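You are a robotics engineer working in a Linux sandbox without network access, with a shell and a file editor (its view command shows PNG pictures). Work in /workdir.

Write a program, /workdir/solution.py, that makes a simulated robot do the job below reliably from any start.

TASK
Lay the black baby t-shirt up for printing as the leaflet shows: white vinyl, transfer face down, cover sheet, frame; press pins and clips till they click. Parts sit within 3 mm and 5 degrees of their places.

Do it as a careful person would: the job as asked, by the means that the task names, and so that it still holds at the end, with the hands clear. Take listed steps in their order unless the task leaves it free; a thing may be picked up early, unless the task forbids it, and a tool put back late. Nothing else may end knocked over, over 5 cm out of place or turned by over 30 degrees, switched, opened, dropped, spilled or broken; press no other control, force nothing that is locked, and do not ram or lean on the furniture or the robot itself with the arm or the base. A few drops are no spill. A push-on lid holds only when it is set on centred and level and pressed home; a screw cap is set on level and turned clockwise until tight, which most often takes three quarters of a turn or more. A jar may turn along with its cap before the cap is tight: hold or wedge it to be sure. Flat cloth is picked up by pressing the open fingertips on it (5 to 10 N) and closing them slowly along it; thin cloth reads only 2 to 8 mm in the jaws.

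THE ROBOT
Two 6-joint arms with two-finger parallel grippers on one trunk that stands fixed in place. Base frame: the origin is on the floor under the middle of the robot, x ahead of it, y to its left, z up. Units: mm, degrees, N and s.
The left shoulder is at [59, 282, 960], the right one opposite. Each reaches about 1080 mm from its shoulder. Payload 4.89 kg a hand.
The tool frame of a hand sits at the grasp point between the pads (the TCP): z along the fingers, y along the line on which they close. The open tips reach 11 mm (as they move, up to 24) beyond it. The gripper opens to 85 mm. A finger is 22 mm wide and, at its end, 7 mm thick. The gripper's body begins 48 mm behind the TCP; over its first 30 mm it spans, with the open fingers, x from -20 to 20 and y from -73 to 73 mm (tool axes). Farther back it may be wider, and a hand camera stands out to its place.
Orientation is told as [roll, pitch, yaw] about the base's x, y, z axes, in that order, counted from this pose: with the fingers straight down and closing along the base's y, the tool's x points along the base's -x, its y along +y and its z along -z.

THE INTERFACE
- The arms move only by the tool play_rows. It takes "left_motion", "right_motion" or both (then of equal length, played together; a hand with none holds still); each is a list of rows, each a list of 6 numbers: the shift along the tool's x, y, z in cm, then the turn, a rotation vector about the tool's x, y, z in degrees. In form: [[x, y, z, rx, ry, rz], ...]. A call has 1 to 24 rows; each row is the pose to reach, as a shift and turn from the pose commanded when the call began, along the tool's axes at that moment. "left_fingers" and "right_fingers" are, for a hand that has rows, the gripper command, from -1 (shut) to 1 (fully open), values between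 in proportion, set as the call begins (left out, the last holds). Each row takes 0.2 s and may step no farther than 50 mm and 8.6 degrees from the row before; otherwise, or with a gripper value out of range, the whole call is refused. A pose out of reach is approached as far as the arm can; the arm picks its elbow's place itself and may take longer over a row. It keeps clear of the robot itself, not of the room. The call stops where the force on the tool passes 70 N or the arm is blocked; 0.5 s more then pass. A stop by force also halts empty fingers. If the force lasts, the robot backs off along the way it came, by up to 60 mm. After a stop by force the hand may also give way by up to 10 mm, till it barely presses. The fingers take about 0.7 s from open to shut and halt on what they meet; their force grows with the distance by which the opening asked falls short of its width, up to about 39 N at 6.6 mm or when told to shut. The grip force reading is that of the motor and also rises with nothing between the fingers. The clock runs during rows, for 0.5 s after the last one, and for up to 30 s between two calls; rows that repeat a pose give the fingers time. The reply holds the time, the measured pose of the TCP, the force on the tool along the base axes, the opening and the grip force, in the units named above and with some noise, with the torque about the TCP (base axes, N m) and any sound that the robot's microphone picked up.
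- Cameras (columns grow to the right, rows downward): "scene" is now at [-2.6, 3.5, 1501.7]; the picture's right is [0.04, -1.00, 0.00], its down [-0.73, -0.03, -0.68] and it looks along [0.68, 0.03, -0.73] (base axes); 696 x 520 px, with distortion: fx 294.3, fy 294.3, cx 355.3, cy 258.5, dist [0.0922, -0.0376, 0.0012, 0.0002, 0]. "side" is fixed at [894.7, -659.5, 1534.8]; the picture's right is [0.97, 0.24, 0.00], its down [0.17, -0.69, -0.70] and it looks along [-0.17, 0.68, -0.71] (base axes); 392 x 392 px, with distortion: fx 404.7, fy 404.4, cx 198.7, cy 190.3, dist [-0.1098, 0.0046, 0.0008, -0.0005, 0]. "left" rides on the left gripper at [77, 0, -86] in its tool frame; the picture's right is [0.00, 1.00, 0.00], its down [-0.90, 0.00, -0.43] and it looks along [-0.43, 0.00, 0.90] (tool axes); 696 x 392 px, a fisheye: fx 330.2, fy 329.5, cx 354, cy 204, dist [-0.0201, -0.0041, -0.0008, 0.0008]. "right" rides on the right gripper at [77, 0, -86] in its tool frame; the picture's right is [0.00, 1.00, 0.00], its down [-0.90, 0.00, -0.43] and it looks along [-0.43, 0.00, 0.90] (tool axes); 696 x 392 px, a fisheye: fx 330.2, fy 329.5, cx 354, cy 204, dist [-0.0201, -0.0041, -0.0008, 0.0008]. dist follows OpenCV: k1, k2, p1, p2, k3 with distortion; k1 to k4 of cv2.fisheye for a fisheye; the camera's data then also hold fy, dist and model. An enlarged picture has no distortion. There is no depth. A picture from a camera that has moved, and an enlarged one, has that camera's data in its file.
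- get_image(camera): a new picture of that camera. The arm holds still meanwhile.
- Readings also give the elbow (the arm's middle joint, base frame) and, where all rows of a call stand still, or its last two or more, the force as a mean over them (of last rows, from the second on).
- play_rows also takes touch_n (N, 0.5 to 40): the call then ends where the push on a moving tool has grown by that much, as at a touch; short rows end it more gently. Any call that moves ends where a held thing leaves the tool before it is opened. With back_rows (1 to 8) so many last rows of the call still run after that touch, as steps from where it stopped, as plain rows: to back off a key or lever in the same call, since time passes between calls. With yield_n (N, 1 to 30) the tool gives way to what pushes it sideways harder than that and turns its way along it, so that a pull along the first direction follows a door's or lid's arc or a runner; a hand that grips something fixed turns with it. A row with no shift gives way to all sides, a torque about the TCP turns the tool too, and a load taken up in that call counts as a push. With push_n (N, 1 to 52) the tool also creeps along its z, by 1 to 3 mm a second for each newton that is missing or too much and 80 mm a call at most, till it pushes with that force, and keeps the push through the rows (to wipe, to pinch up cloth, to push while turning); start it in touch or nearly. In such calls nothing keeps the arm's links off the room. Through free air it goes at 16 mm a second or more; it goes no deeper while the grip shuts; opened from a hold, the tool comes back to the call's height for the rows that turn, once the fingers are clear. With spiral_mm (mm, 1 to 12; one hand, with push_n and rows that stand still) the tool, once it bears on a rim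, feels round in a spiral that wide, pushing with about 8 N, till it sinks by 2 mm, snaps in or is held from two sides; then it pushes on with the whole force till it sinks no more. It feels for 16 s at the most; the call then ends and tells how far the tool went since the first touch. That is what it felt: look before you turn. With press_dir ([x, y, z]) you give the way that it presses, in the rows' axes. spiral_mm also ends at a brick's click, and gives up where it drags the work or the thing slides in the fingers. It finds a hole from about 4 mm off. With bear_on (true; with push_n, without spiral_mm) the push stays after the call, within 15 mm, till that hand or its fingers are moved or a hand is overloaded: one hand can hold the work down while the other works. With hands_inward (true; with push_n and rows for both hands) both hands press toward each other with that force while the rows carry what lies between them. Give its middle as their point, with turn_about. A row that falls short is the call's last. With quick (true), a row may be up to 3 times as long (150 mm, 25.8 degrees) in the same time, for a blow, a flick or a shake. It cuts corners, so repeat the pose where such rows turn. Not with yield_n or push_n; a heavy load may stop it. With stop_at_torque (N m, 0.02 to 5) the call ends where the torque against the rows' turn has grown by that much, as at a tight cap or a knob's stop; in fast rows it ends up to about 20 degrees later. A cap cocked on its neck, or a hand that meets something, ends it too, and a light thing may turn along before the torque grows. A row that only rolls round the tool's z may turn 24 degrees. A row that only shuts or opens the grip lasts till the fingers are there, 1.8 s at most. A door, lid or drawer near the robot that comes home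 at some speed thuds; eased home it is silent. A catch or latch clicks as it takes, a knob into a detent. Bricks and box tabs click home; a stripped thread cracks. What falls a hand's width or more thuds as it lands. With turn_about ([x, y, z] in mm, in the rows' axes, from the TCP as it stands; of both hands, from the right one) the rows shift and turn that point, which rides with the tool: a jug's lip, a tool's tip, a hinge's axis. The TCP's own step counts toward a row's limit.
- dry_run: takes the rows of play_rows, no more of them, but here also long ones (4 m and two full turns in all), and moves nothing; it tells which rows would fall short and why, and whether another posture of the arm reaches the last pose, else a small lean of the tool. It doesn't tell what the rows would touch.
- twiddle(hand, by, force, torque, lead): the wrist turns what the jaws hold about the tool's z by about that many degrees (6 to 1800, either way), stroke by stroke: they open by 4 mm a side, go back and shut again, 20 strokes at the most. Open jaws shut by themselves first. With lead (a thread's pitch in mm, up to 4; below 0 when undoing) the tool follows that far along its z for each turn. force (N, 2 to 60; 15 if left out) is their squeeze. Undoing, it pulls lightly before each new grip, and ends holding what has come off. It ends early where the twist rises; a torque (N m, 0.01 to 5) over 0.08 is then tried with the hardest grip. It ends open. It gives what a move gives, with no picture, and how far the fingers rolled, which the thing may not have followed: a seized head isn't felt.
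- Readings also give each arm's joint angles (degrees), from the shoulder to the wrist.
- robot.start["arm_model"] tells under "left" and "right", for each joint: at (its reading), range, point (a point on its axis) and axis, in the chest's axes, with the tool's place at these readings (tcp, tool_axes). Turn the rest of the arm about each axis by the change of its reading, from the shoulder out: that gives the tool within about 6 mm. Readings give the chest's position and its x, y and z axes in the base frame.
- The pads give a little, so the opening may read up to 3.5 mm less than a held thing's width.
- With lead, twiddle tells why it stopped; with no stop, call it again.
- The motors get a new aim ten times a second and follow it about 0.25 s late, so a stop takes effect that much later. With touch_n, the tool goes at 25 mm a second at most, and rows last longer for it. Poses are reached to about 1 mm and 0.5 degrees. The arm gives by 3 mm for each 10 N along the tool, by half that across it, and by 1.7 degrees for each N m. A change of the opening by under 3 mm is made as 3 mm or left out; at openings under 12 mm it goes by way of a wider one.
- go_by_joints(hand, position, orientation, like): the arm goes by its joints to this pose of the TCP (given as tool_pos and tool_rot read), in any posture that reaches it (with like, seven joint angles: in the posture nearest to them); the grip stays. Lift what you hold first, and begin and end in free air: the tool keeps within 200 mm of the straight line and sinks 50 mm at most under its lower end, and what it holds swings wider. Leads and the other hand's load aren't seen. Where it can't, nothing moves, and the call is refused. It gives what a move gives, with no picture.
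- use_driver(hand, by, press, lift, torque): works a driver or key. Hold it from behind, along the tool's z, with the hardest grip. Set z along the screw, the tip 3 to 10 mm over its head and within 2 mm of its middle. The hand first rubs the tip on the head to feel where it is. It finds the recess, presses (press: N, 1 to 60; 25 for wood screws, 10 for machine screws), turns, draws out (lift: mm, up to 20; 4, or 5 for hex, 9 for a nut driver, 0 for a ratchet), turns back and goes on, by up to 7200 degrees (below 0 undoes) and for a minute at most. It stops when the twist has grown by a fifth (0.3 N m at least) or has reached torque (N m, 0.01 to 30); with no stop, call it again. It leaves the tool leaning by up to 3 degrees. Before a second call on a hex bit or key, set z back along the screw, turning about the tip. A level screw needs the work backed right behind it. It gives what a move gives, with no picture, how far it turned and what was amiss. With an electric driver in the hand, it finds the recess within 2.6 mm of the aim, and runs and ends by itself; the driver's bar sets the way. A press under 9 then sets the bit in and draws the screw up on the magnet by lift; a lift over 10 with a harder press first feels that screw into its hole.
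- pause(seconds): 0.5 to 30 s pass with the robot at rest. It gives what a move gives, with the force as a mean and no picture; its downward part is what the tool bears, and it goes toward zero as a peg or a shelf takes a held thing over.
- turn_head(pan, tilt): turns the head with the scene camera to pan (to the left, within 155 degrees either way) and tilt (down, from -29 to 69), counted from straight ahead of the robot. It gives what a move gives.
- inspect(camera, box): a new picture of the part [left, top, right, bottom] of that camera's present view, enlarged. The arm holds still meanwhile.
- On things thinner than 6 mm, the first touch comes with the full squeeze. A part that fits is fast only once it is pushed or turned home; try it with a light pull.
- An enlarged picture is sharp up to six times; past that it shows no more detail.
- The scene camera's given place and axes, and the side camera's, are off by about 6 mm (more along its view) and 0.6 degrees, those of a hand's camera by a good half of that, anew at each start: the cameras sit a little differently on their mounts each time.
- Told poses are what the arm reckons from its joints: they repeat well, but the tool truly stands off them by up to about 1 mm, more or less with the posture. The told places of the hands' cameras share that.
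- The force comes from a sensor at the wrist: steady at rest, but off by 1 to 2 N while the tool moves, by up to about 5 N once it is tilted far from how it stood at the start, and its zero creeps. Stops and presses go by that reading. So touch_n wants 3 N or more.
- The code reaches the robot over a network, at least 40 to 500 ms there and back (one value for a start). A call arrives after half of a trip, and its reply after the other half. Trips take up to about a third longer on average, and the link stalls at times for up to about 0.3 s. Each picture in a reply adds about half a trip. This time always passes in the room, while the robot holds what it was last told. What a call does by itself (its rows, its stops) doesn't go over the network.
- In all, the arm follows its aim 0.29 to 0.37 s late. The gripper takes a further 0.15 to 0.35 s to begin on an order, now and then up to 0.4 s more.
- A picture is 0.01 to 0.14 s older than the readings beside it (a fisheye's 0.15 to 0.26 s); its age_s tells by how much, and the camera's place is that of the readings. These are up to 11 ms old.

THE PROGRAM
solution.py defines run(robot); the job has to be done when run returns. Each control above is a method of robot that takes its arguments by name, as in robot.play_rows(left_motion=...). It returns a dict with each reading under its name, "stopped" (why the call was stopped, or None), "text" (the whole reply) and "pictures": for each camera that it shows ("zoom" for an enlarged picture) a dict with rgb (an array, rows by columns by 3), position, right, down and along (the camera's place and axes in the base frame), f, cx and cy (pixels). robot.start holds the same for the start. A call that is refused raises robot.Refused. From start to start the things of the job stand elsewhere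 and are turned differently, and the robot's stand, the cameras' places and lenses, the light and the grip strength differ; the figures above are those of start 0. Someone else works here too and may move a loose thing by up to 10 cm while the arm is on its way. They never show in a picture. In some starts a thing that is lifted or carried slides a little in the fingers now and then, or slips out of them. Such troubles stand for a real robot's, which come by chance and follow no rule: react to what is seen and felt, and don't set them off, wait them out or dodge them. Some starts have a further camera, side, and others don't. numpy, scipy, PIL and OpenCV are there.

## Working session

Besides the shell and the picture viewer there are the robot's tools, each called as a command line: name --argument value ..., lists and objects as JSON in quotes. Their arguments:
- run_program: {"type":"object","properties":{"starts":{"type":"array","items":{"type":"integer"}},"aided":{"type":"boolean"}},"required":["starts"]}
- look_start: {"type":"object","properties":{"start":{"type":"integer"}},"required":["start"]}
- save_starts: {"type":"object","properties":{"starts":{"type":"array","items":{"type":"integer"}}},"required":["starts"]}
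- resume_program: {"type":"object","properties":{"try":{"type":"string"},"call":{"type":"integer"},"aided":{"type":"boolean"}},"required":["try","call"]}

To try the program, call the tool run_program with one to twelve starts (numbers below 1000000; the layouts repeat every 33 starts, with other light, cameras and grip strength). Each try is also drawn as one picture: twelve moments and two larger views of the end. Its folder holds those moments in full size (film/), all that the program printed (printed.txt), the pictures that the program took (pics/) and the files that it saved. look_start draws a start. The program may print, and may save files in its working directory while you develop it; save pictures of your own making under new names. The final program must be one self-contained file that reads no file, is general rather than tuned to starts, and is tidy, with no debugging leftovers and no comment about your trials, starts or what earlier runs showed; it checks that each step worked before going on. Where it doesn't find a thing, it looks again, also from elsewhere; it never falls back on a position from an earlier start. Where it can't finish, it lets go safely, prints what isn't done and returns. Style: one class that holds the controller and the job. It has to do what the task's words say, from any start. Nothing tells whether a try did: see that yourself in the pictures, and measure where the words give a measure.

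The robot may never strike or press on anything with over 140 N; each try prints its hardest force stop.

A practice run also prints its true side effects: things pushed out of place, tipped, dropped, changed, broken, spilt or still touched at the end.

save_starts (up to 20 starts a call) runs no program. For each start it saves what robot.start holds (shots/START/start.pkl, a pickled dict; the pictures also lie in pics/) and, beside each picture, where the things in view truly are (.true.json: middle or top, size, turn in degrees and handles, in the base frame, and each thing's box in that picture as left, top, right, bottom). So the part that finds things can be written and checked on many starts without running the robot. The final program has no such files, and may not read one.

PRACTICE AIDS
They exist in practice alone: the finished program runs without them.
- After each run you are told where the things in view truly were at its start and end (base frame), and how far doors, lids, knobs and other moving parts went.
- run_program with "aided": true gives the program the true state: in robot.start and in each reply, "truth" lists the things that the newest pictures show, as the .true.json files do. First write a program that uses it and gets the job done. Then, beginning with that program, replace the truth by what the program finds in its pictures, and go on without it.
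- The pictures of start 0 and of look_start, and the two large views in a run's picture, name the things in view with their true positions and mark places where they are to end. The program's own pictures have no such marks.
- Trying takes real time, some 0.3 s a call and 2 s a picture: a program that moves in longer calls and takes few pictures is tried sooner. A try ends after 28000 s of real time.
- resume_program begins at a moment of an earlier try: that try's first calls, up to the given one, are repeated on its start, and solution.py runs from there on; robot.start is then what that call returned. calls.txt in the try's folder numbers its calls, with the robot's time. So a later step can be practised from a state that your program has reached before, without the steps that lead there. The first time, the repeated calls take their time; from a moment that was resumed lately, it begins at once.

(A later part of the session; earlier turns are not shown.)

run_program --starts '[53,55,56,58,59,61,62,63,64,22,29]' --aided true

```text
start 53: the program ran to its end; ended at 1111 s after 493 calls; force stops 0; side effects: none; picture: runs/040_start53/film.png
truly, at the start (base frame, mm): silicone pad middle [802.0, 239.0, 732.0], turned -89.0 degrees; black baby t-shirt middle [1060.0, 223.0, 735.0], turned 102.0 degrees; white vinyl sheet middle [843.0, -222.0, 729.0], turned -88.0 degrees; sunrise transfer card middle [980.0, -222.0, 729.0], turned -91.0 degrees; brown cover sheet middle [690.0, -214.0, 729.0], turned -92.0 degrees; hold-down frame middle [957.0, -10.0, 732.0], turned -79.0 degrees; register pin middle [691.0, 2.0, 726.0], turned -138.0 degrees; register pin middle [620.0, 11.0, 726.0], turned -163.0 degrees; push clip middle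 [661.0, 309.0, 729.0], turned -69.0 degrees; push clip middle [613.0, -93.0, 729.0], turned -132.0 degrees; push clip middle [899.0, 132.0, 729.0], turned -93.0 degrees; push clip middle [679.0, 49.0, 729.0], turned 16.0 degrees; pin block middle [650.0, 215.0, 727.0], turned -90.0 degrees; grooved post middle [900.0, -432.0, 802.0], turned -90.0 degrees
truly, at the end (base frame, mm): silicone pad middle [807.0, 1.0, 755.0], turned -90.0 degrees; black baby t-shirt middle [812.0, 0.0, 764.0], turned -90.0 degrees; white vinyl sheet middle [773.0, 0.0, 771.0], turned -90.0 degrees; sunrise transfer card middle [773.0, -1.0, 772.0], turned -90.0 degrees; brown cover sheet middle [772.0, 0.0, 773.0], turned -90.0 degrees; hold-down frame middle [781.0, 1.0, 777.0], turned -90.0 degrees; register pin middle [783.0, 73.0, 756.0], turned -148.0 degrees; register pin middle [782.0, -73.0, 756.0], turned -92.0 degrees; push clip middle [825.0, -92.0, 778.0], turned -145.0 degrees; push clip middle [739.0, 92.0, 778.0], turned 170.0 degrees; push clip middle [825.0, 92.0, 778.0], turned 179.0 degrees; push clip middle [739.0, -92.0, 778.0], turned -40.0 degrees; microfibre cloth middle [782.0, 552.0, 903.0], its own corners [[658.0, 422.0, 903.0], [902.0, 426.0, 904.0], [900.0, 673.0, 903.0], [657.0, 669.0, 904.0]], 100% lying open; pin block middle [650.0, 215.0, 727.0], turned -90.0 degrees
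truly, parts that move: right double base unit door turns from 0 (shut) to 108 (open) degrees: 0 at the start, 0 to 0 on the way, 0 at the end
Looking again, since the transfer left the fingers.
laid 12 cpu 61 wall 1379

start 55: the program ran to its end; ended at 1125 s after 497 calls; force stops 0; side effects: none; picture: runs/040_start55/film.png
truly, at the start (base frame, mm): silicone pad middle [788.0, 321.0, 732.0], turned 7.0 degrees; black baby t-shirt middle [1021.0, 311.0, 735.0], turned -86.0 degrees; white vinyl sheet middle [839.0, -116.0, 729.0], turned -90.0 degrees; sunrise transfer card middle [975.0, -118.0, 729.0], turned -90.0 degrees; brown cover sheet middle [686.0, -113.0, 729.0], turned -81.0 degrees; hold-down frame middle [965.0, 96.0, 732.0], turned -98.0 degrees; register pin middle [622.0, 405.0, 726.0], turned 109.0 degrees; register pin middle [673.0, 397.0, 726.0], turned 45.0 degrees; push clip middle [701.0, 39.0, 729.0], turned -131.0 degrees; push clip middle [666.0, 188.0, 729.0], turned -92.0 degrees; push clip middle [681.0, 80.0, 729.0], turned 155.0 degrees; push clip middle [615.0, 29.0, 729.0], turned -157.0 degrees; pin block middle [650.0, 315.0, 727.0], turned -90.0 degrees; microfibre cloth middle [782.0, 652.0, 903.0], its own corners [[658.0, 522.0, 903.0], [902.0, 526.0, 904.0], [900.0, 773.0, 903.0], [657.0, 769.0, 904.0]], 100% lying open; sponge middle [960.0, 540.0, 916.0]
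truly, at the end (base frame, mm): silicone pad middle [807.0, 100.0, 755.0], turned -90.0 degrees; black baby t-shirt middle [811.0, 100.0, 764.0], turned -91.0 degrees; white vinyl sheet middle [772.0, 100.0, 771.0], turned -90.0 degrees; sunrise transfer card middle [773.0, 100.0, 772.0], turned -91.0 degrees; brown cover sheet middle [772.0, 100.0, 773.0], turned -90.0 degrees; hold-down frame middle [782.0, 99.0, 777.0], turned -90.0 degrees; register pin middle [782.0, 173.0, 756.0], turned 66.0 degrees; register pin middle [782.0, 27.0, 756.0], turned -77.0 degrees; push clip middle [825.0, 8.0, 778.0], turned -149.0 degrees; push clip middle [739.0, 8.0, 778.0], turned -136.0 degrees; push clip middle [825.0, 192.0, 778.0], turned 96.0 degrees; push clip middle [739.0, 192.0, 778.0], turned 173.0 degrees; pin block middle [650.0, 315.0, 727.0], turned -90.0 degrees
truly, parts that move: small spray bottle trigger turns from 0 (shut) to 20 (open) degrees: -0 at the start, -0 to -0 on the way, -0 at the end; right double base unit door turns from 0 (shut) to 108 (open) degrees: 0 at the start, 0 to 0 on the way, 0 at the end
Looking again, since the shirt left the fingers.
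laid 12 cpu 83 wall 1380

start 56: the program ran to its end; ended at 1140 s after 548 calls; force stops 0; side effects: none; picture: runs/040_start56/film.png
truly, at the start (base frame, mm): silicone pad middle [791.0, 340.0, 732.0], turned 91.0 degrees; black baby t-shirt middle [1011.0, 321.0, 735.0], turned 174.0 degrees; white vinyl sheet middle [827.0, -85.0, 729.0], turned -92.0 degrees; sunrise transfer card middle [968.0, -139.0, 729.0], turned -94.0 degrees; brown cover sheet middle [671.0, -98.0, 729.0], turned 81.0 degrees; hold-down frame middle [967.0, 99.0, 732.0], turned -87.0 degrees; register pin middle [657.0, 400.0, 726.0], turned -128.0 degrees; register pin middle [701.0, 33.0, 726.0], turned 68.0 degrees; push clip middle [652.0, 115.0, 729.0], turned 32.0 degrees; push clip middle [887.0, 249.0, 729.0], turned -59.0 degrees; push clip middle [634.0, 183.0, 729.0], turned -27.0 degrees; push clip middle [704.0, 203.0, 729.0], turned -74.0 degrees; pin block middle [650.0, 315.0, 727.0], turned -90.0 degrees; microfibre cloth middle [782.0, 652.0, 903.0], its own corners [[658.0, 522.0, 903.0], [902.0, 526.0, 904.0], [900.0, 773.0, 903.0], [657.0, 769.0, 904.0]], 100% lying open; sponge middle [960.0, 540.0, 916.0]
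truly, at the end (base frame, mm): silicone pad middle [807.0, 99.0, 755.0], turned -90.0 degrees; black baby t-shirt middle [810.0, 99.0, 764.0], turned -90.0 degrees; white vinyl sheet middle [773.0, 100.0, 771.0], turned -90.0 degrees; sunrise transfer card middle [772.0, 99.0, 772.0], turned -90.0 degrees; brown cover sheet middle [772.0, 99.0, 773.0], turned -90.0 degrees; hold-down frame middle [782.0, 99.0, 777.0], turned -90.0 degrees; register pin middle [782.0, 27.0, 756.0], turned -96.0 degrees; register pin middle [782.0, 173.0, 756.0], turned 64.0 degrees; push clip middle [739.0, 8.0, 778.0], turned -13.0 degrees; push clip middle [825.0, 8.0, 778.0], turned 146.0 degrees; push clip middle [739.0, 192.0, 778.0], turned -45.0 degrees; push clip middle [825.0, 192.0, 778.0], turned -104.0 degrees; pin block middle [650.0, 315.0, 727.0], turned -90.0 degrees
truly, parts that move: small spray bottle trigger turns from 0 (shut) to 20 (open) degrees: -0 at the start, -0 to -0 on the way, -0 at the end; right double base unit door turns from 0 (shut) to 108 (open) degrees: 0 at the start, 0 to 0 on the way, 0 at the end
Looking again, since the fingers missed the pad.
Looking again, since the clip 2 has shifted in the fingers.
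laid 12 cpu 87 wall 1427

start 58: the program ran to its end; ended at 1050 s after 493 calls; force stops 0; side effects: none; picture: runs/040_start58/film.png
truly, at the start (base frame, mm): silicone pad middle [798.0, 136.0, 732.0], turned 4.0 degrees; black baby t-shirt middle [1003.0, 182.0, 735.0], turned 154.0 degrees; white vinyl sheet middle [826.0, -279.0, 729.0], turned -97.0 degrees; sunrise transfer card middle [980.0, -272.0, 729.0], turned -91.0 degrees; brown cover sheet middle [681.0, -259.0, 729.0], turned -89.0 degrees; hold-down frame middle [950.0, -60.0, 732.0], turned -81.0 degrees; register pin middle [705.0, 25.0, 726.0], turned 151.0 degrees; register pin middle [834.0, 258.0, 726.0], turned -136.0 degrees; push clip middle [696.0, -25.0, 729.0], turned 96.0 degrees; push clip middle [702.0, 237.0, 729.0], turned -157.0 degrees; push clip middle [700.0, 117.0, 729.0], turned -28.0 degrees; push clip middle [629.0, 21.0, 729.0], turned -15.0 degrees; pin block middle [650.0, 165.0, 727.0], turned -90.0 degrees; microfibre cloth middle [782.0, 502.0, 903.0], its own corners [[658.0, 372.0, 903.0], [902.0, 376.0, 904.0], [900.0, 623.0, 903.0], [657.0, 619.0, 904.0]], 100% lying open; grooved post middle [900.0, -482.0, 802.0], turned -90.0 degrees; sponge middle [960.0, 390.0, 916.0]
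truly, at the end (base frame, mm): silicone pad middle [806.0, -50.0, 755.0], turned -90.0 degrees; black baby t-shirt middle [811.0, -50.0, 764.0], turned -90.0 degrees; white vinyl sheet middle [773.0, -51.0, 771.0], turned -90.0 degrees; sunrise transfer card middle [772.0, -51.0, 772.0], turned -90.0 degrees; brown cover sheet middle [772.0, -50.0, 773.0], turned -90.0 degrees; hold-down frame middle [782.0, -50.0, 777.0], turned -90.0 degrees; register pin middle [782.0, 23.0, 756.0], turned -145.0 degrees; register pin middle [782.0, -123.0, 756.0], turned -92.0 degrees; push clip middle [825.0, -142.0, 778.0], turned -113.0 degrees; push clip middle [825.0, 42.0, 778.0], turned 113.0 degrees; push clip middle [739.0, -142.0, 778.0], turned -75.0 degrees; push clip middle [739.0, 42.0, 778.0], turned -76.0 degrees; microfibre cloth middle [782.0, 502.0, 903.0], its own corners [[658.0, 372.0, 903.0], [902.0, 376.0, 904.0], [900.0, 623.0, 903.0], [657.0, 619.0, 904.0]], 100% lying open
truly, parts that move: small spray bottle trigger turns from 0 (shut) to 20 (open) degrees: -0 at the start, -0 to -0 on the way, -0 at the end; right double base unit door turns from 0 (shut) to 108 (open) degrees: 0 at the start, 0 to 0 on the way, 0 at the end
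Looking again, since the cover is not where it was.
laid 12 cpu 80 wall 1297

start 59: the program ran to its end; ended at 1282 s after 544 calls; force stops 0; side effects: none; picture: runs/040_start59/film.png
truly, at the start (base frame, mm): silicone pad middle [780.0, 130.0, 732.0], turned -95.0 degrees; black baby t-shirt middle [1064.0, 205.0, 735.0], turned 16.0 degrees; white vinyl sheet middle [842.0, -242.0, 729.0], turned -92.0 degrees; sunrise transfer card middle [980.0, -272.0, 729.0], turned -91.0 degrees; brown cover sheet middle [697.0, -268.0, 729.0], turned -90.0 degrees; hold-down frame middle [965.0, -23.0, 732.0], turned -87.0 degrees; register pin middle [637.0, 263.0, 726.0], turned -10.0 degrees; register pin middle [909.0, 151.0, 726.0], turned -156.0 degrees; push clip middle [895.0, 219.0, 729.0], turned -58.0 degrees; push clip middle [616.0, -157.0, 729.0], turned 128.0 degrees; push clip middle [669.0, -95.0, 729.0], turned 12.0 degrees; push clip middle [701.0, -48.0, 729.0], turned -108.0 degrees; pin block middle [650.0, 165.0, 727.0], turned -90.0 degrees; microfibre cloth middle [782.0, 502.0, 903.0], its own corners [[658.0, 372.0, 903.0], [902.0, 376.0, 904.0], [900.0, 623.0, 903.0], [657.0, 619.0, 904.0]], 100% lying open; sponge middle [960.0, 390.0, 916.0]
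truly, at the end (base frame, mm): silicone pad middle [806.0, -50.0, 755.0], turned -90.0 degrees; black baby t-shirt middle [811.0, -50.0, 764.0], turned -90.0 degrees; white vinyl sheet middle [772.0, -51.0, 771.0], turned -90.0 degrees; sunrise transfer card middle [773.0, -51.0, 772.0], turned -90.0 degrees; brown cover sheet middle [772.0, -50.0, 773.0], turned -90.0 degrees; hold-down frame middle [781.0, -51.0, 777.0], turned -90.0 degrees; register pin middle [782.0, 23.0, 756.0], turned -170.0 degrees; register pin middle [782.0, -123.0, 756.0], turned -92.0 degrees; push clip middle [739.0, -142.0, 778.0], turned -119.0 degrees; push clip middle [739.0, 42.0, 778.0], turned 70.0 degrees; push clip middle [825.0, 42.0, 778.0], turned -48.0 degrees; push clip middle [825.0, -142.0, 778.0], turned 35.0 degrees; microfibre cloth middle [782.0, 502.0, 903.0], its own corners [[658.0, 372.0, 903.0], [902.0, 376.0, 904.0], [900.0, 623.0, 903.0], [657.0, 619.0, 904.0]], 100% lying open
truly, parts that move: right double base unit door turns from 0 (shut) to 108 (open) degrees: 0 at the start, 0 to 0 on the way, 0 at the end
Looking again, since the pin 2 left the fingers.
Looking again, since the vinyl left the fingers.
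Looking again, since the frame left the fingers.
laid 12 cpu 100 wall 1588

start 61: the program ran to its end; ended at 969 s after 470 calls; force stops 0; side effects: none; picture: runs/040_start61/film.png
truly, at the start (base frame, mm): silicone pad middle [772.0, 142.0, 732.0], turned -177.0 degrees; black baby t-shirt middle [986.0, 127.0, 735.0], turned -86.0 degrees; white vinyl sheet middle [815.0, -324.0, 729.0], turned -88.0 degrees; sunrise transfer card middle [969.0, -327.0, 729.0], turned -90.0 degrees; brown cover sheet middle [673.0, -328.0, 729.0], turned -91.0 degrees; hold-down frame middle [965.0, -95.0, 732.0], turned -100.0 degrees; register pin middle [640.0, -45.0, 726.0], turned -70.0 degrees; register pin middle [615.0, 49.0, 726.0], turned 119.0 degrees; push clip middle [643.0, 128.0, 729.0], turned -120.0 degrees; push clip middle [639.0, 201.0, 729.0], turned 163.0 degrees; push clip middle [809.0, 13.0, 729.0], turned 135.0 degrees; push clip middle [690.0, -42.0, 729.0], turned 62.0 degrees; microfibre cloth middle [782.0, 452.0, 903.0], its own corners [[658.0, 322.0, 903.0], [902.0, 326.0, 904.0], [900.0, 573.0, 903.0], [657.0, 569.0, 904.0]], 100% lying open; sponge middle [960.0, 340.0, 916.0]; small spray bottle trigger middle [1100.0, 401.0, 1080.0], turned to -0.0 degrees (shut 0.0, open 20.0); small spray bottle middle [1100.0, 370.0, 1012.0], turned -90.0 degrees
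truly, at the end (base frame, mm): silicone pad middle [807.0, -99.0, 755.0], turned -90.0 degrees; black baby t-shirt middle [810.0, -101.0, 764.0], turned -90.0 degrees; white vinyl sheet middle [772.0, -100.0, 771.0], turned -90.0 degrees; sunrise transfer card middle [773.0, -101.0, 772.0], turned -90.0 degrees; brown cover sheet middle [772.0, -100.0, 773.0], turned -90.0 degrees; hold-down frame middle [782.0, -100.0, 777.0], turned -90.0 degrees; register pin middle [782.0, -173.0, 756.0], turned -89.0 degrees; register pin middle [782.0, -27.0, 756.0], turned -120.0 degrees; push clip middle [739.0, -8.0, 778.0], turned 150.0 degrees; push clip middle [825.0, -192.0, 778.0], turned -107.0 degrees; push clip middle [825.0, -8.0, 778.0], turned -136.0 degrees; push clip middle [739.0, -192.0, 778.0], turned 17.0 degrees; microfibre cloth middle [782.0, 452.0, 903.0], its own corners [[658.0, 322.0, 903.0], [902.0, 326.0, 904.0], [900.0, 573.0, 903.0], [657.0, 569.0, 904.0]], 100% lying open
truly, parts that move: small spray bottle trigger turns from 0 (shut) to 20 (open) degrees: -0 at the start, -0 to -0 on the way, -0 at the end; right double base unit door turns from 0 (shut) to 108 (open) degrees: 0 at the start, 0 to 0 on the way, 0 at the end
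laid 12 cpu 77 wall 1210

start 62: the program ran to its end; ended at 1049 s after 468 calls; force stops 0; side effects: none; picture: runs/040_start62/film.png
truly, at the start (base frame, mm): silicone pad middle [852.0, 285.0, 732.0], turned 171.0 degrees; black baby t-shirt middle [1057.0, 289.0, 735.0], turned -20.0 degrees; white vinyl sheet middle [822.0, -145.0, 729.0], turned -89.0 degrees; sunrise transfer card middle [979.0, -190.0, 729.0], turned -88.0 degrees; brown cover sheet middle [677.0, -178.0, 729.0], turned -86.0 degrees; hold-down frame middle [979.0, 30.0, 732.0], turned -91.0 degrees; register pin middle [605.0, 354.0, 726.0], turned -44.0 degrees; register pin middle [684.0, 137.0, 726.0], turned -82.0 degrees; push clip middle [725.0, -60.0, 729.0], turned -26.0 degrees; push clip middle [624.0, 3.0, 729.0], turned 28.0 degrees; push clip middle [654.0, 69.0, 729.0], turned -75.0 degrees; push clip middle [673.0, 13.0, 729.0], turned 46.0 degrees; microfibre cloth middle [782.0, 602.0, 903.0], its own corners [[658.0, 472.0, 903.0], [902.0, 476.0, 904.0], [900.0, 723.0, 903.0], [657.0, 719.0, 904.0]], 100% lying open; pin block middle [650.0, 265.0, 727.0], turned -90.0 degrees; sponge middle [960.0, 490.0, 916.0]
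truly, at the end (base frame, mm): silicone pad middle [807.0, 49.0, 755.0], turned -90.0 degrees; black baby t-shirt middle [811.0, 50.0, 764.0], turned -90.0 degrees; white vinyl sheet middle [773.0, 50.0, 771.0], turned -90.0 degrees; sunrise transfer card middle [772.0, 49.0, 772.0], turned -90.0 degrees; brown cover sheet middle [772.0, 50.0, 773.0], turned -90.0 degrees; hold-down frame middle [783.0, 50.0, 777.0], turned -90.0 degrees; register pin middle [782.0, 123.0, 756.0], turned -151.0 degrees; register pin middle [782.0, -23.0, 756.0], turned -105.0 degrees; push clip middle [825.0, -42.0, 778.0], turned 4.0 degrees; push clip middle [739.0, 142.0, 778.0], turned -17.0 degrees; push clip middle [739.0, -42.0, 778.0], turned -121.0 degrees; push clip middle [825.0, 142.0, 778.0], turned -15.0 degrees; pin block middle [650.0, 265.0, 727.0], turned -90.0 degrees; microfibre cloth middle [782.0, 602.0, 903.0], its own corners [[658.0, 472.0, 903.0], [902.0, 476.0, 904.0], [900.0, 723.0, 903.0], [657.0, 719.0, 904.0]], 100% lying open
truly, parts that move: small spray bottle trigger turns from 0 (shut) to 20 (open) degrees: -0 at the start, -0 to -0 on the way, -0 at the end; right double base unit door turns from 0 (shut) to 108 (open) degrees: 0 at the start, 0 to 0 on the way, 0 at the end
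Looking again, since there is no free way for the left hand.
Looking again, since there is no free way for the left hand.
laid 12 cpu 103 wall 1285

start 63: the program ran to its end; ended at 1018 s after 482 calls; force stops 0; side effects: none; picture: runs/040_start63/film.png
truly, at the start (base frame, mm): silicone pad middle [779.0, 189.0, 732.0], turned -91.0 degrees; black baby t-shirt middle [1056.0, 257.0, 735.0], turned 157.0 degrees; white vinyl sheet middle [842.0, -183.0, 729.0], turned -88.0 degrees; sunrise transfer card middle [980.0, -222.0, 729.0], turned -91.0 degrees; brown cover sheet middle [694.0, -196.0, 729.0], turned -89.0 degrees; hold-down frame middle [984.0, -19.0, 732.0], turned -89.0 degrees; register pin middle [892.0, 151.0, 726.0], turned 109.0 degrees; register pin middle [652.0, -64.0, 726.0], turned -130.0 degrees; push clip middle [773.0, 301.0, 729.0], turned 133.0 degrees; push clip middle [618.0, 288.0, 729.0], turned -26.0 degrees; push clip middle [672.0, 49.0, 729.0], turned 45.0 degrees; push clip middle [606.0, -170.0, 729.0], turned -161.0 degrees; microfibre cloth middle [782.0, 552.0, 903.0], its own corners [[658.0, 422.0, 903.0], [902.0, 426.0, 904.0], [900.0, 673.0, 903.0], [657.0, 669.0, 904.0]], 100% lying open; pin block middle [650.0, 215.0, 727.0], turned -90.0 degrees
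truly, at the end (base frame, mm): silicone pad middle [807.0, -1.0, 755.0], turned -90.0 degrees; black baby t-shirt middle [810.0, 1.0, 764.0], turned -90.0 degrees; white vinyl sheet middle [773.0, 0.0, 771.0], turned -90.0 degrees; sunrise transfer card middle [773.0, 0.0, 772.0], turned -90.0 degrees; brown cover sheet middle [771.0, 0.0, 773.0], turned -90.0 degrees; hold-down frame middle [782.0, 0.0, 777.0], turned -90.0 degrees; register pin middle [782.0, 73.0, 756.0], turned 174.0 degrees; register pin middle [782.0, -73.0, 756.0], turned -93.0 degrees; push clip middle [825.0, -92.0, 778.0], turned 41.0 degrees; push clip middle [825.0, 92.0, 778.0], turned -116.0 degrees; push clip middle [739.0, -92.0, 778.0], turned -15.0 degrees; push clip middle [739.0, 92.0, 778.0], turned -178.0 degrees; microfibre cloth middle [782.0, 552.0, 903.0], its own corners [[658.0, 422.0, 903.0], [902.0, 426.0, 904.0], [900.0, 673.0, 903.0], [657.0, 669.0, 904.0]], 100% lying open; pin block middle [650.0, 215.0, 727.0], turned -90.0 degrees
truly, parts that move: small spray bottle trigger turns from 0 (shut) to 20 (open) degrees: -0 at the start, -0 to -0 on the way, -0 at the end; right double base unit door turns from 0 (shut) to 108 (open) degrees: 0 at the start, 0 to 0 on the way, 0 at the end
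laid 12 cpu 69 wall 1270

start 64: the program ran to its end; ended at 1544 s after 439 calls; force stops 0; side effects: none; picture: runs/040_start64/film.png
truly, at the start (base frame, mm): silicone pad middle [734.0, 340.0, 732.0], turned -95.0 degrees; black baby t-shirt middle [997.0, 328.0, 735.0], turned -23.0 degrees; white vinyl sheet middle [777.0, -126.0, 729.0], turned -86.0 degrees; sunrise transfer card middle [926.0, -123.0, 729.0], turned -90.0 degrees; brown cover sheet middle [622.0, -134.0, 729.0], turned -92.0 degrees; hold-down frame middle [902.0, 93.0, 732.0], turned -94.0 degrees; register pin middle [546.0, 261.0, 725.0], turned 165.0 degrees; register pin middle [704.0, 224.0, 726.0], turned -111.0 degrees; push clip middle [599.0, 68.0, 729.0], turned -52.0 degrees; push clip middle [647.0, 135.0, 729.0], turned 115.0 degrees; push clip middle [611.0, 122.0, 729.0], turned -13.0 degrees; push clip middle [643.0, 84.0, 729.0], turned -156.0 degrees; pin block middle [600.0, 315.0, 727.0], turned -90.0 degrees; microfibre cloth middle [732.0, 652.0, 903.0], its own corners [[608.0, 522.0, 903.0], [852.0, 526.0, 904.0], [850.0, 773.0, 903.0], [607.0, 769.0, 904.0]], 100% lying open; grooved post middle [850.0, -332.0, 802.0], turned -90.0 degrees
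truly, at the end (base frame, mm): silicone pad middle [756.0, 99.0, 755.0], turned -90.0 degrees; black baby t-shirt middle [997.0, 328.0, 735.0], turned -23.0 degrees; white vinyl sheet middle [777.0, -126.0, 729.0], turned -86.0 degrees; sunrise transfer card middle [926.0, -123.0, 729.0], turned -90.0 degrees; brown cover sheet middle [622.0, -134.0, 729.0], turned -92.0 degrees; hold-down frame middle [902.0, 93.0, 732.0], turned -94.0 degrees; register pin middle [546.0, 261.0, 725.0], turned 165.0 degrees; register pin middle [732.0, 26.0, 756.0], turned -56.0 degrees; push clip middle [599.0, 68.0, 729.0], turned -52.0 degrees; push clip middle [647.0, 135.0, 729.0], turned 115.0 degrees; push clip middle [611.0, 122.0, 729.0], turned -13.0 degrees; push clip middle [643.0, 84.0, 729.0], turned -156.0 degrees; grooved post middle [850.0, -332.0, 802.0], turned -90.0 degrees; grooved post middle [912.0, -332.0, 802.0], turned -90.0 degrees; mountain panel middle [849.0, -435.0, 795.0], turned -90.0 degrees; grooved post middle [974.0, -332.0, 802.0], turned -90.0 degrees
truly, parts that move: small spray bottle trigger turns from 0 (shut) to 20 (open) degrees: -0 at the start, -0 to -0 on the way, -0 at the end
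Looking again, since the pin 2 is not where it was.
Looking again, since the pin 2 was not found.
Looking again, since the pin 2 is not where it was.
Looking again, since the pin 2 is not where it was.
Looking again, since the pin 2 was not found.
ERR Astray('the pin 2 was not found')
laid 2 cpu 1527 wall 2941

start 22: the program ran to its end; ended at 1242 s after 524 calls; force stops 0; side effects: none; picture: runs/040_start22/film.png
truly, at the start (base frame, mm): silicone pad middle [788.0, 321.0, 732.0], turned 7.0 degrees; black baby t-shirt middle [1021.0, 311.0, 735.0], turned -86.0 degrees; white vinyl sheet middle [839.0, -116.0, 729.0], turned -90.0 degrees; sunrise transfer card middle [975.0, -118.0, 729.0], turned -90.0 degrees; brown cover sheet middle [686.0, -113.0, 729.0], turned -81.0 degrees; hold-down frame middle [965.0, 96.0, 732.0], turned -98.0 degrees; register pin middle [622.0, 405.0, 726.0], turned 109.0 degrees; register pin middle [673.0, 397.0, 726.0], turned 45.0 degrees; push clip middle [701.0, 39.0, 729.0], turned -131.0 degrees; push clip middle [666.0, 188.0, 729.0], turned -92.0 degrees; push clip middle [681.0, 80.0, 729.0], turned 155.0 degrees; push clip middle [615.0, 29.0, 729.0], turned -157.0 degrees; microfibre cloth middle [782.0, 652.0, 903.0], its own corners [[658.0, 522.0, 903.0], [902.0, 526.0, 904.0], [900.0, 773.0, 903.0], [657.0, 769.0, 904.0]], 100% lying open; sponge middle [960.0, 540.0, 916.0]; pin block middle [650.0, 315.0, 727.0], turned -90.0 degrees; grooved post middle [900.0, -332.0, 802.0], turned -90.0 degrees
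truly, at the end (base frame, mm): silicone pad middle [807.0, 100.0, 755.0], turned -90.0 degrees; black baby t-shirt middle [810.0, 101.0, 764.0], turned -90.0 degrees; white vinyl sheet middle [772.0, 100.0, 771.0], turned -90.0 degrees; sunrise transfer card middle [772.0, 99.0, 772.0], turned -90.0 degrees; brown cover sheet middle [772.0, 100.0, 773.0], turned -90.0 degrees; hold-down frame middle [782.0, 100.0, 777.0], turned -90.0 degrees; register pin middle [782.0, 173.0, 756.0], turned 85.0 degrees; register pin middle [782.0, 27.0, 756.0], turned -76.0 degrees; push clip middle [825.0, 8.0, 778.0], turned 140.0 degrees; push clip middle [739.0, 192.0, 778.0], turned -122.0 degrees; push clip middle [825.0, 192.0, 778.0], turned 96.0 degrees; push clip middle [739.0, 8.0, 778.0], turned 132.0 degrees; pin block middle [650.0, 315.0, 727.0], turned -90.0 degrees
truly, parts that move: small spray bottle trigger turns from 0 (shut) to 20 (open) degrees: -0 at the start, -0 to -0 on the way, -0 at the end; right double base unit door turns from 0 (shut) to 108 (open) degrees: 0 at the start, 0 to 0 on the way, 0 at the end
Looking again, since the clip 3 is not where it was.
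laid 12 cpu 88 wall 1518

start 29: the program ran to its end; ended at 1244 s after 512 calls; force stops 0; side effects: none; picture: runs/040_start29/film.png
truly, at the start (base frame, mm): silicone pad middle [852.0, 285.0, 732.0], turned 171.0 degrees; black baby t-shirt middle [1057.0, 289.0, 735.0], turned -20.0 degrees; white vinyl sheet middle [822.0, -145.0, 729.0], turned -89.0 degrees; sunrise transfer card middle [979.0, -190.0, 729.0], turned -88.0 degrees; brown cover sheet middle [677.0, -178.0, 729.0], turned -86.0 degrees; hold-down frame middle [979.0, 30.0, 732.0], turned -91.0 degrees; register pin middle [605.0, 354.0, 726.0], turned -44.0 degrees; register pin middle [684.0, 137.0, 726.0], turned -82.0 degrees; push clip middle [725.0, -60.0, 729.0], turned -26.0 degrees; push clip middle [624.0, 3.0, 729.0], turned 28.0 degrees; push clip middle [654.0, 69.0, 729.0], turned -75.0 degrees; push clip middle [673.0, 13.0, 729.0], turned 46.0 degrees; grooved post middle [900.0, -382.0, 802.0], turned -90.0 degrees; pin block middle [650.0, 265.0, 727.0], turned -90.0 degrees; microfibre cloth middle [782.0, 602.0, 903.0], its own corners [[658.0, 472.0, 903.0], [902.0, 476.0, 904.0], [900.0, 723.0, 903.0], [657.0, 719.0, 904.0]], 100% lying open; grooved post middle [962.0, -382.0, 802.0], turned -90.0 degrees
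truly, at the end (base frame, mm): silicone pad middle [807.0, 49.0, 755.0], turned -90.0 degrees; black baby t-shirt middle [810.0, 51.0, 764.0], turned -90.0 degrees; white vinyl sheet middle [773.0, 50.0, 771.0], turned -90.0 degrees; sunrise transfer card middle [772.0, 49.0, 772.0], turned -90.0 degrees; brown cover sheet middle [772.0, 49.0, 773.0], turned -90.0 degrees; hold-down frame middle [781.0, 50.0, 777.0], turned -90.0 degrees; register pin middle [782.0, 123.0, 756.0], turned -157.0 degrees; register pin middle [782.0, -23.0, 756.0], turned -112.0 degrees; push clip middle [825.0, -42.0, 778.0], turned 4.0 degrees; push clip middle [739.0, 142.0, 778.0], turned -16.0 degrees; push clip middle [739.0, -42.0, 778.0], turned -124.0 degrees; push clip middle [825.0, 142.0, 778.0], turned -14.0 degrees; pin block middle [650.0, 265.0, 727.0], turned -90.0 degrees; microfibre cloth middle [782.0, 602.0, 903.0], its own corners [[658.0, 472.0, 903.0], [902.0, 476.0, 904.0], [900.0, 723.0, 903.0], [657.0, 719.0, 904.0]], 100% lying open
truly, parts that move: small spray bottle trigger turns from 0 (shut) to 20 (open) degrees: -0 at the start, -0 to -0 on the way, -0 at the end; right double base unit door turns from 0 (shut) to 108 (open) degrees: 0 at the start, 0 to 0 on the way, 0 at the end
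Looking again, since there is no free way for the left hand.
Looking again, since there is no free way for the left hand.
laid 12 cpu 103 wall 1548
```

```bash
cd /workdir; grep -v "TOUCH\|== c" runs/040_start64/log.txt | cut -c1-200 | awk '{k=$3; if(k=="pin"||k=="clip"||k=="cand"){c++; if(c>6) next} else c=0; print}' | head -110; wc -l runs/040_start64/log.txt
```

```text
[21 t=42] calibrated right 0.83 [732.2   99.25 742.23]
[39 t=81] calibrated left 0.79 [732.32  99.39 741.44]
[54 t=119]    clip [612. 121. 719.  -0.   0.] [[-0.0], [-0.64]]
[54 t=119]    clip [647. 134. 719.   0.   0.] [[-0.0], [-0.7]]
[54 t=119]    clip [644.  83. 719.   0.   0.] [[-0.0], [-0.0]]
[54 t=119]    clip [647. 135. 719.  -0.   0.] [[-0.0], [-0.81]]
[54 t=119]    clip [644.  83. 719.   0.   0.] [[-0.0], [-0.83]]
[54 t=119]    clip [599.  66. 719.   0.   0.] [[-0.0], [-0.75]]
[54 t=119] stock ['pin 2'] {'platen': [732.0, 99.0], 'pad': [728.0, 340.0], 'shirt': [993.0, 318.0], 'vinyl': [787.0, -126.0], 'transfer': [936.0, -123.0], 'cover': [632.0, -135.0], 'frame': [903.0, 9
[71 t=188]    clip [648. 134. 719.   0.   0.] [[-0.0], [-0.73]]
[71 t=188]    clip [612. 121. 719.  -0.   0.] [[0.0], [-0.65]]
[71 t=188]    clip [644.  83. 719.  -0.   0.] [[0.0], [-0.45]]
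[71 t=188]    clip [603.  76. 719.   0.   0.] [[-0.0], [-0.0]]
[71 t=188]    clip [600.  67. 719.   0.   0.] [[-0.0], [-0.79]]
[71 t=188]    clip [609. 123. 719.   0.   0.] [[-0.0], [-0.6]]
[71 t=188] stock ['pin 2'] {'platen': [732.0, 99.0], 'pad': [728.0, 340.0], 'shirt': [993.0, 318.0], 'vinyl': [786.0, -126.0], 'transfer': [936.0, -123.0], 'cover': [632.0, -135.0], 'frame': [903.0, 9
[86 t=256]    clip [600.  65. 719.   0.   0.] [[-0.0], [0.03]]
[86 t=256]    clip [600.  57. 719.  -0.   0.] [[-0.0], [-0.48]]
[86 t=256]    clip [612. 121. 719.  -0.   0.] [[0.0], [0.0]]
[86 t=256]    clip [618. 106. 727. 118.  90.] [[-0.0], [-0.0]]
[86 t=256]    clip [598.  80. 719.  -0.   0.] [[-0.0], [-0.54]]
[86 t=256]    clip [643.  84. 719.   0.   0.] [[-0.0], [-0.67]]
[86 t=256] stock [] {'platen': [732.0, 99.0], 'pad': [728.0, 340.0], 'shirt': [993.0, 318.0], 'vinyl': [786.0, -126.0], 'transfer': [936.0, -123.0], 'cover': [632.0, -135.0], 'frame': [903.0, 93.0], '
[89 t=290]       true-model pad [-0.5  0.4  0.9] tilt 0 0 yaw -95.0 -94
[89 t=290] MOVE pad lay left lean -0.0 w 3.0 out [0. 0. 0.] from [710. 341. 719. -94.   0.] goal [732.  99. 743. -90.   0.]
[91 t=294] remeasure pad 0.82 [-0.2  -0.2  -0.05  0.   -0.    0.02]
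[95 t=303] down False [ 0.27 -0.12 -0.33] [0.1 0.1 0.5]
[96 t=304] width 3.0 40.4 [0.4 0.1 0.2]
[98 t=308] lifted 3.0 [ 0.   0.1 -1.3] [-0.04, -0.07, -0.02]
[99 t=308] hold 0.99 [-0.21  0.48 -1.13  0.96 -0.26  0.02]
[99 t=308]       true-model pad [ 0.3 -0.   0.7] tilt 0 1 yaw -94.0 -94
[101 t=311] hold 0.95 [-0.    0.15 -0.13 -0.01 -0.2   0.16]
[101 t=311]       true-model pad [ 0.6 -0.4  1.2] tilt 1 0 yaw -90.0 -90
[101 t=311] platen 0.83 [-0.27 -0.05  0.02 -0.    0.   -0.03]
[103 t=313] hold 0.91 [-0.06  0.5   0.67  0.22 -0.4  -0.04]
[103 t=313]       true-model pad [-0.2 -0.6  0.8] tilt 1 0 yaw -90.0 -90
[103 t=313] platen 0.73 [-0.4   0.02  0.   -0.    0.   -0.02]
[108 t=321] laid [ 0.29  0.41  3.46  0.27 -0.67  0.02] [-0.3  0.  -0.1]
[113 t=327] rests 0.68 [-0.06 -0.75 -0.02 -0.18 -0.82  0.21] 1.0
[113 t=327]       true-model pad [-0.8 -0.5  0.6] tilt 0 0 yaw -90.0 -90
[115 t=330]    pin 0.0 0.79 0.94 [704.43 225.77 719.44]
[115 t=330]       true-model pin 1 [-0.3  0.5  0.8] tilt 95 95 yaw -111.0 -111
[115 t=330] MOVE pin 1 shift left lean 0.0 w 13.0 out [0. 4. 0.] from [ 713.  245.  727. -111.   95.] goal [ 738.  275.  727. -180.   95.]
[118 t=340] remeasure pin 1 0.48 [-0.1  -0.75  1.09  0.1  -0.    0.01]
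[120 t=347] down True [ 0.04  0.01 -1.36] [0.5 0.4 1.2]
[121 t=348] width 12.9 44.4 [0.  0.5 1.6]
[125 t=355] lifted 12.9 [ 0.3  0.3 -0.5] [-0.02, 0.04, -0.02]
[128 t=364] set down [-0.1  -0.09 -0.52]
[132 t=370]    pin 0.0 0.79 0.94 [716.81 277.34 719.44]
[132 t=370]       true-model pin 1 [ 0.7 -0.   0.8] tilt 95 95 yaw 102.0 -177
[132 t=370] MOVE pin 1 lay right lean 40.0 w 8.0 out [0. 0. 0.] from [ 739.  279.  727. -177.   95.] goal [733.  26. 730.  90.   0.]
[136 t=385] remeasure pin 1 0.32 [ 0.    0.89 -0.01  1.93  0.    0.17]
[139 t=393] down True [-0.42  0.17 -1.07] [-0.9 -2.4  1.6]
[140 t=395] width 8.0 44.6 [-1.7 -2.2  1.4]
[142 t=398] lifted 8.0 [-1.  -2.7 -1. ] [0.28, -0.15, 0.21]
[156 t=423]    >> heard: snap 84.7 8.0
[156 t=423]    push -0@9.2 4@9.1 6@8.4 7@6.2 11@5.7 13@5.4 17@4.8 20@4.2 17@0.3
[156 t=423] pushed True [-0.1  -0.21  0.65 -0.06 -1.    0.33] 8.0
[170 t=456]    pin 2.0 0.42 0.99 [946.3   95.57 721.44]
[170 t=456]    pin 2.0 0.43 0.99 [953.3  147.57 721.44]
[170 t=456]    pin 2.0 0.46 0.94 [916.3  179.57 721.44]
[170 t=456]    pin 2.0 0.6 1.0 [863.3  114.57 721.44]
[170 t=456]    pin 2.0 0.47 0.98 [950.3  147.57 721.44]
[170 t=456]    pin 2.0 0.43 1.0 [949.3  134.57 721.44]
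[180 t=493] SETBACK the pin 2 is not where it was
[195 t=533]    clip [612. 121. 719.  -0.   0.] [[-0.0], [-0.61]]
[195 t=533]    clip [647. 134. 719.   0.   0.] [[0.0], [-0.62]]
[195 t=533]    clip [643.  82. 719.   0.   0.] [[-0.0], [-0.0]]
[195 t=533]    clip [657. 142. 719.   0.   0.] [[-0.0], [0.23]]
[195 t=533]    clip [647. 135. 719.  -0.   0.] [[-0.0], [-0.74]]
[195 t=533]    clip [643.  83. 719.  -0.   0.] [[-0.0], [-0.82]]
[195 t=533] stock ['pin 2'] {'platen': [732.0, 99.0], 'shirt': [993.0, 318.0], 'vinyl': [787.0, -126.0], 'transfer': [936.0, -123.0], 'cover': [632.0, -135.0], 'frame': [902.0, 92.0], 'clip 1': [599.0
[212 t=602]    clip [612. 121. 719.  -0.   0.] [[0.0], [-0.57]]
[212 t=602]    clip [644.  83. 719.   0.   0.] [[0.0], [-0.6]]
[212 t=602]    clip [647. 134. 719.  -0.   0.] [[-0.0], [-0.59]]
[212 t=602]    clip [605.  68. 727. 148.  90.] [[-0.0], [-0.0]]
[212 t=602]    clip [600.  67. 719.  -0.   0.] [[-0.0], [-0.81]]
[212 t=602]    clip [609. 123. 719.   0.   0.] [[-0.0], [-0.73]]
[212 t=602] stock ['pin 2'] {'platen': [732.0, 99.0], 'shirt': [993.0, 318.0], 'vinyl': [786.0, -126.0], 'transfer': [936.0, -123.0], 'cover': [632.0, -135.0], 'frame': [903.0, 92.0], 'clip 1': [599.0
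[227 t=669]    clip [600.  65. 719.   0.   0.] [[-0.0], [0.15]]
[227 t=669]    clip [612. 121. 719.   0.   0.] [[-0.0], [0.0]]
[227 t=669]    clip [600.  57. 719.  -0.   0.] [[-0.0], [-0.5]]
[227 t=669]    clip [622. 111. 727. 147.  90.] [[-0.0], [-0.24]]
[227 t=669]    clip [598.  80. 719.  -0.   0.] [[-0.0], [-0.54]]
[227 t=669]    clip [647. 135. 719.   0.   0.] [[-0.0], [-0.62]]
[227 t=669] stock ['pin 2'] {'platen': [732.0, 99.0], 'shirt': [993.0, 318.0], 'vinyl': [786.0, -126.0], 'transfer': [936.0, -124.0], 'cover': [632.0, -135.0], 'frame': [902.0, 92.0], 'clip 1': [599.0
[227 t=669] SETBACK the pin 2 was not found
[243 t=741]    clip [600.  66. 719.   0.   0.] [[-0.0], [-0.0]]
[243 t=741]    clip [612. 121. 719.   0.   0.] [[-0.0], [-0.48]]
[243 t=741]    clip [611. 134. 719.   0.   0.] [[-0.0], [0.0]]
[243 t=741]    clip [608.  48. 727. 147.  90.] [[-0.0], [-0.01]]
[243 t=741]    clip [601.  78. 719.  -0.   0.] [[-0.0], [-0.02]]
[243 t=741]    clip [647. 135. 719.  -0.   0.] [[-0.0], [-0.83]]
[243 t=741] stock ['pin 2'] {'platen': [732.0, 99.0], 'shirt': [993.0, 318.0], 'vinyl': [787.0, -126.0], 'transfer': [936.0, -123.0], 'cover': [632.0, -135.0], 'frame': [903.0, 92.0], 'clip 1': [599.0
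[260 t=810]    clip [612. 121. 719.  -0.   0.] [[0.0], [-0.69]]
[260 t=810]    clip [648. 134. 719.   0.   0.] [[0.0], [-0.75]]
[260 t=810]    clip [644.  83. 719.  -0.   0.] [[-0.0], [-0.0]]
[260 t=810]    clip [599.  66. 719.  -0.   0.] [[-0.0], [-0.82]]
[260 t=810]    clip [609. 122. 719.   0.   0.] [[-0.0], [-0.65]]
[260 t=810]    clip [645. 135. 719.   0.   0.] [[-0.0], [-0.81]]
[260 t=810] stock ['pin 2'] {'platen': [732.0, 99.0], 'shirt': [993.0, 318.0], 'vinyl': [787.0, -126.0], 'transfer': [936.0, -123.0], 'cover': [632.0, -135.0], 'frame': [903.0, 92.0], 'clip 1': [599.0
[275 t=876]    clip [647. 134. 719.  -0.   0.] [[-0.0], [-0.55]]
[275 t=876]    clip [612. 122. 719.  -0.   0.] [[-0.0], [-0.66]]
[275 t=876]    clip [641.  92. 719.   0.   0.] [[0.0], [-0.0]]
[275 t=876]    clip [646. 135. 719.   0.   0.] [[-0.0], [-0.56]]
[275 t=876]    clip [643.  84. 719.  -0.   0.] [[-0.0], [-0.76]]
[275 t=876]    clip [611. 122. 719.  -0.   0.] [[-0.0], [-0.76]]
[275 t=876] stock [] {'platen': [732.0, 99.0], 'shirt': [993.0, 318.0], 'vinyl': [787.0, -126.0], 'transfer': [936.0, -123.0], 'cover': [632.0, -135.0], 'frame': [903.0, 93.0], 'clip 1': [599.0, 67.0]
[281 t=905]    pin 2.4 0.23 0.1 [1045.51  287.95  721.84]
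[281 t=905]    pin 2.4 0.23 0.1 [1045.51  287.95  721.84]
6155 runs/040_start64/log.txt
```

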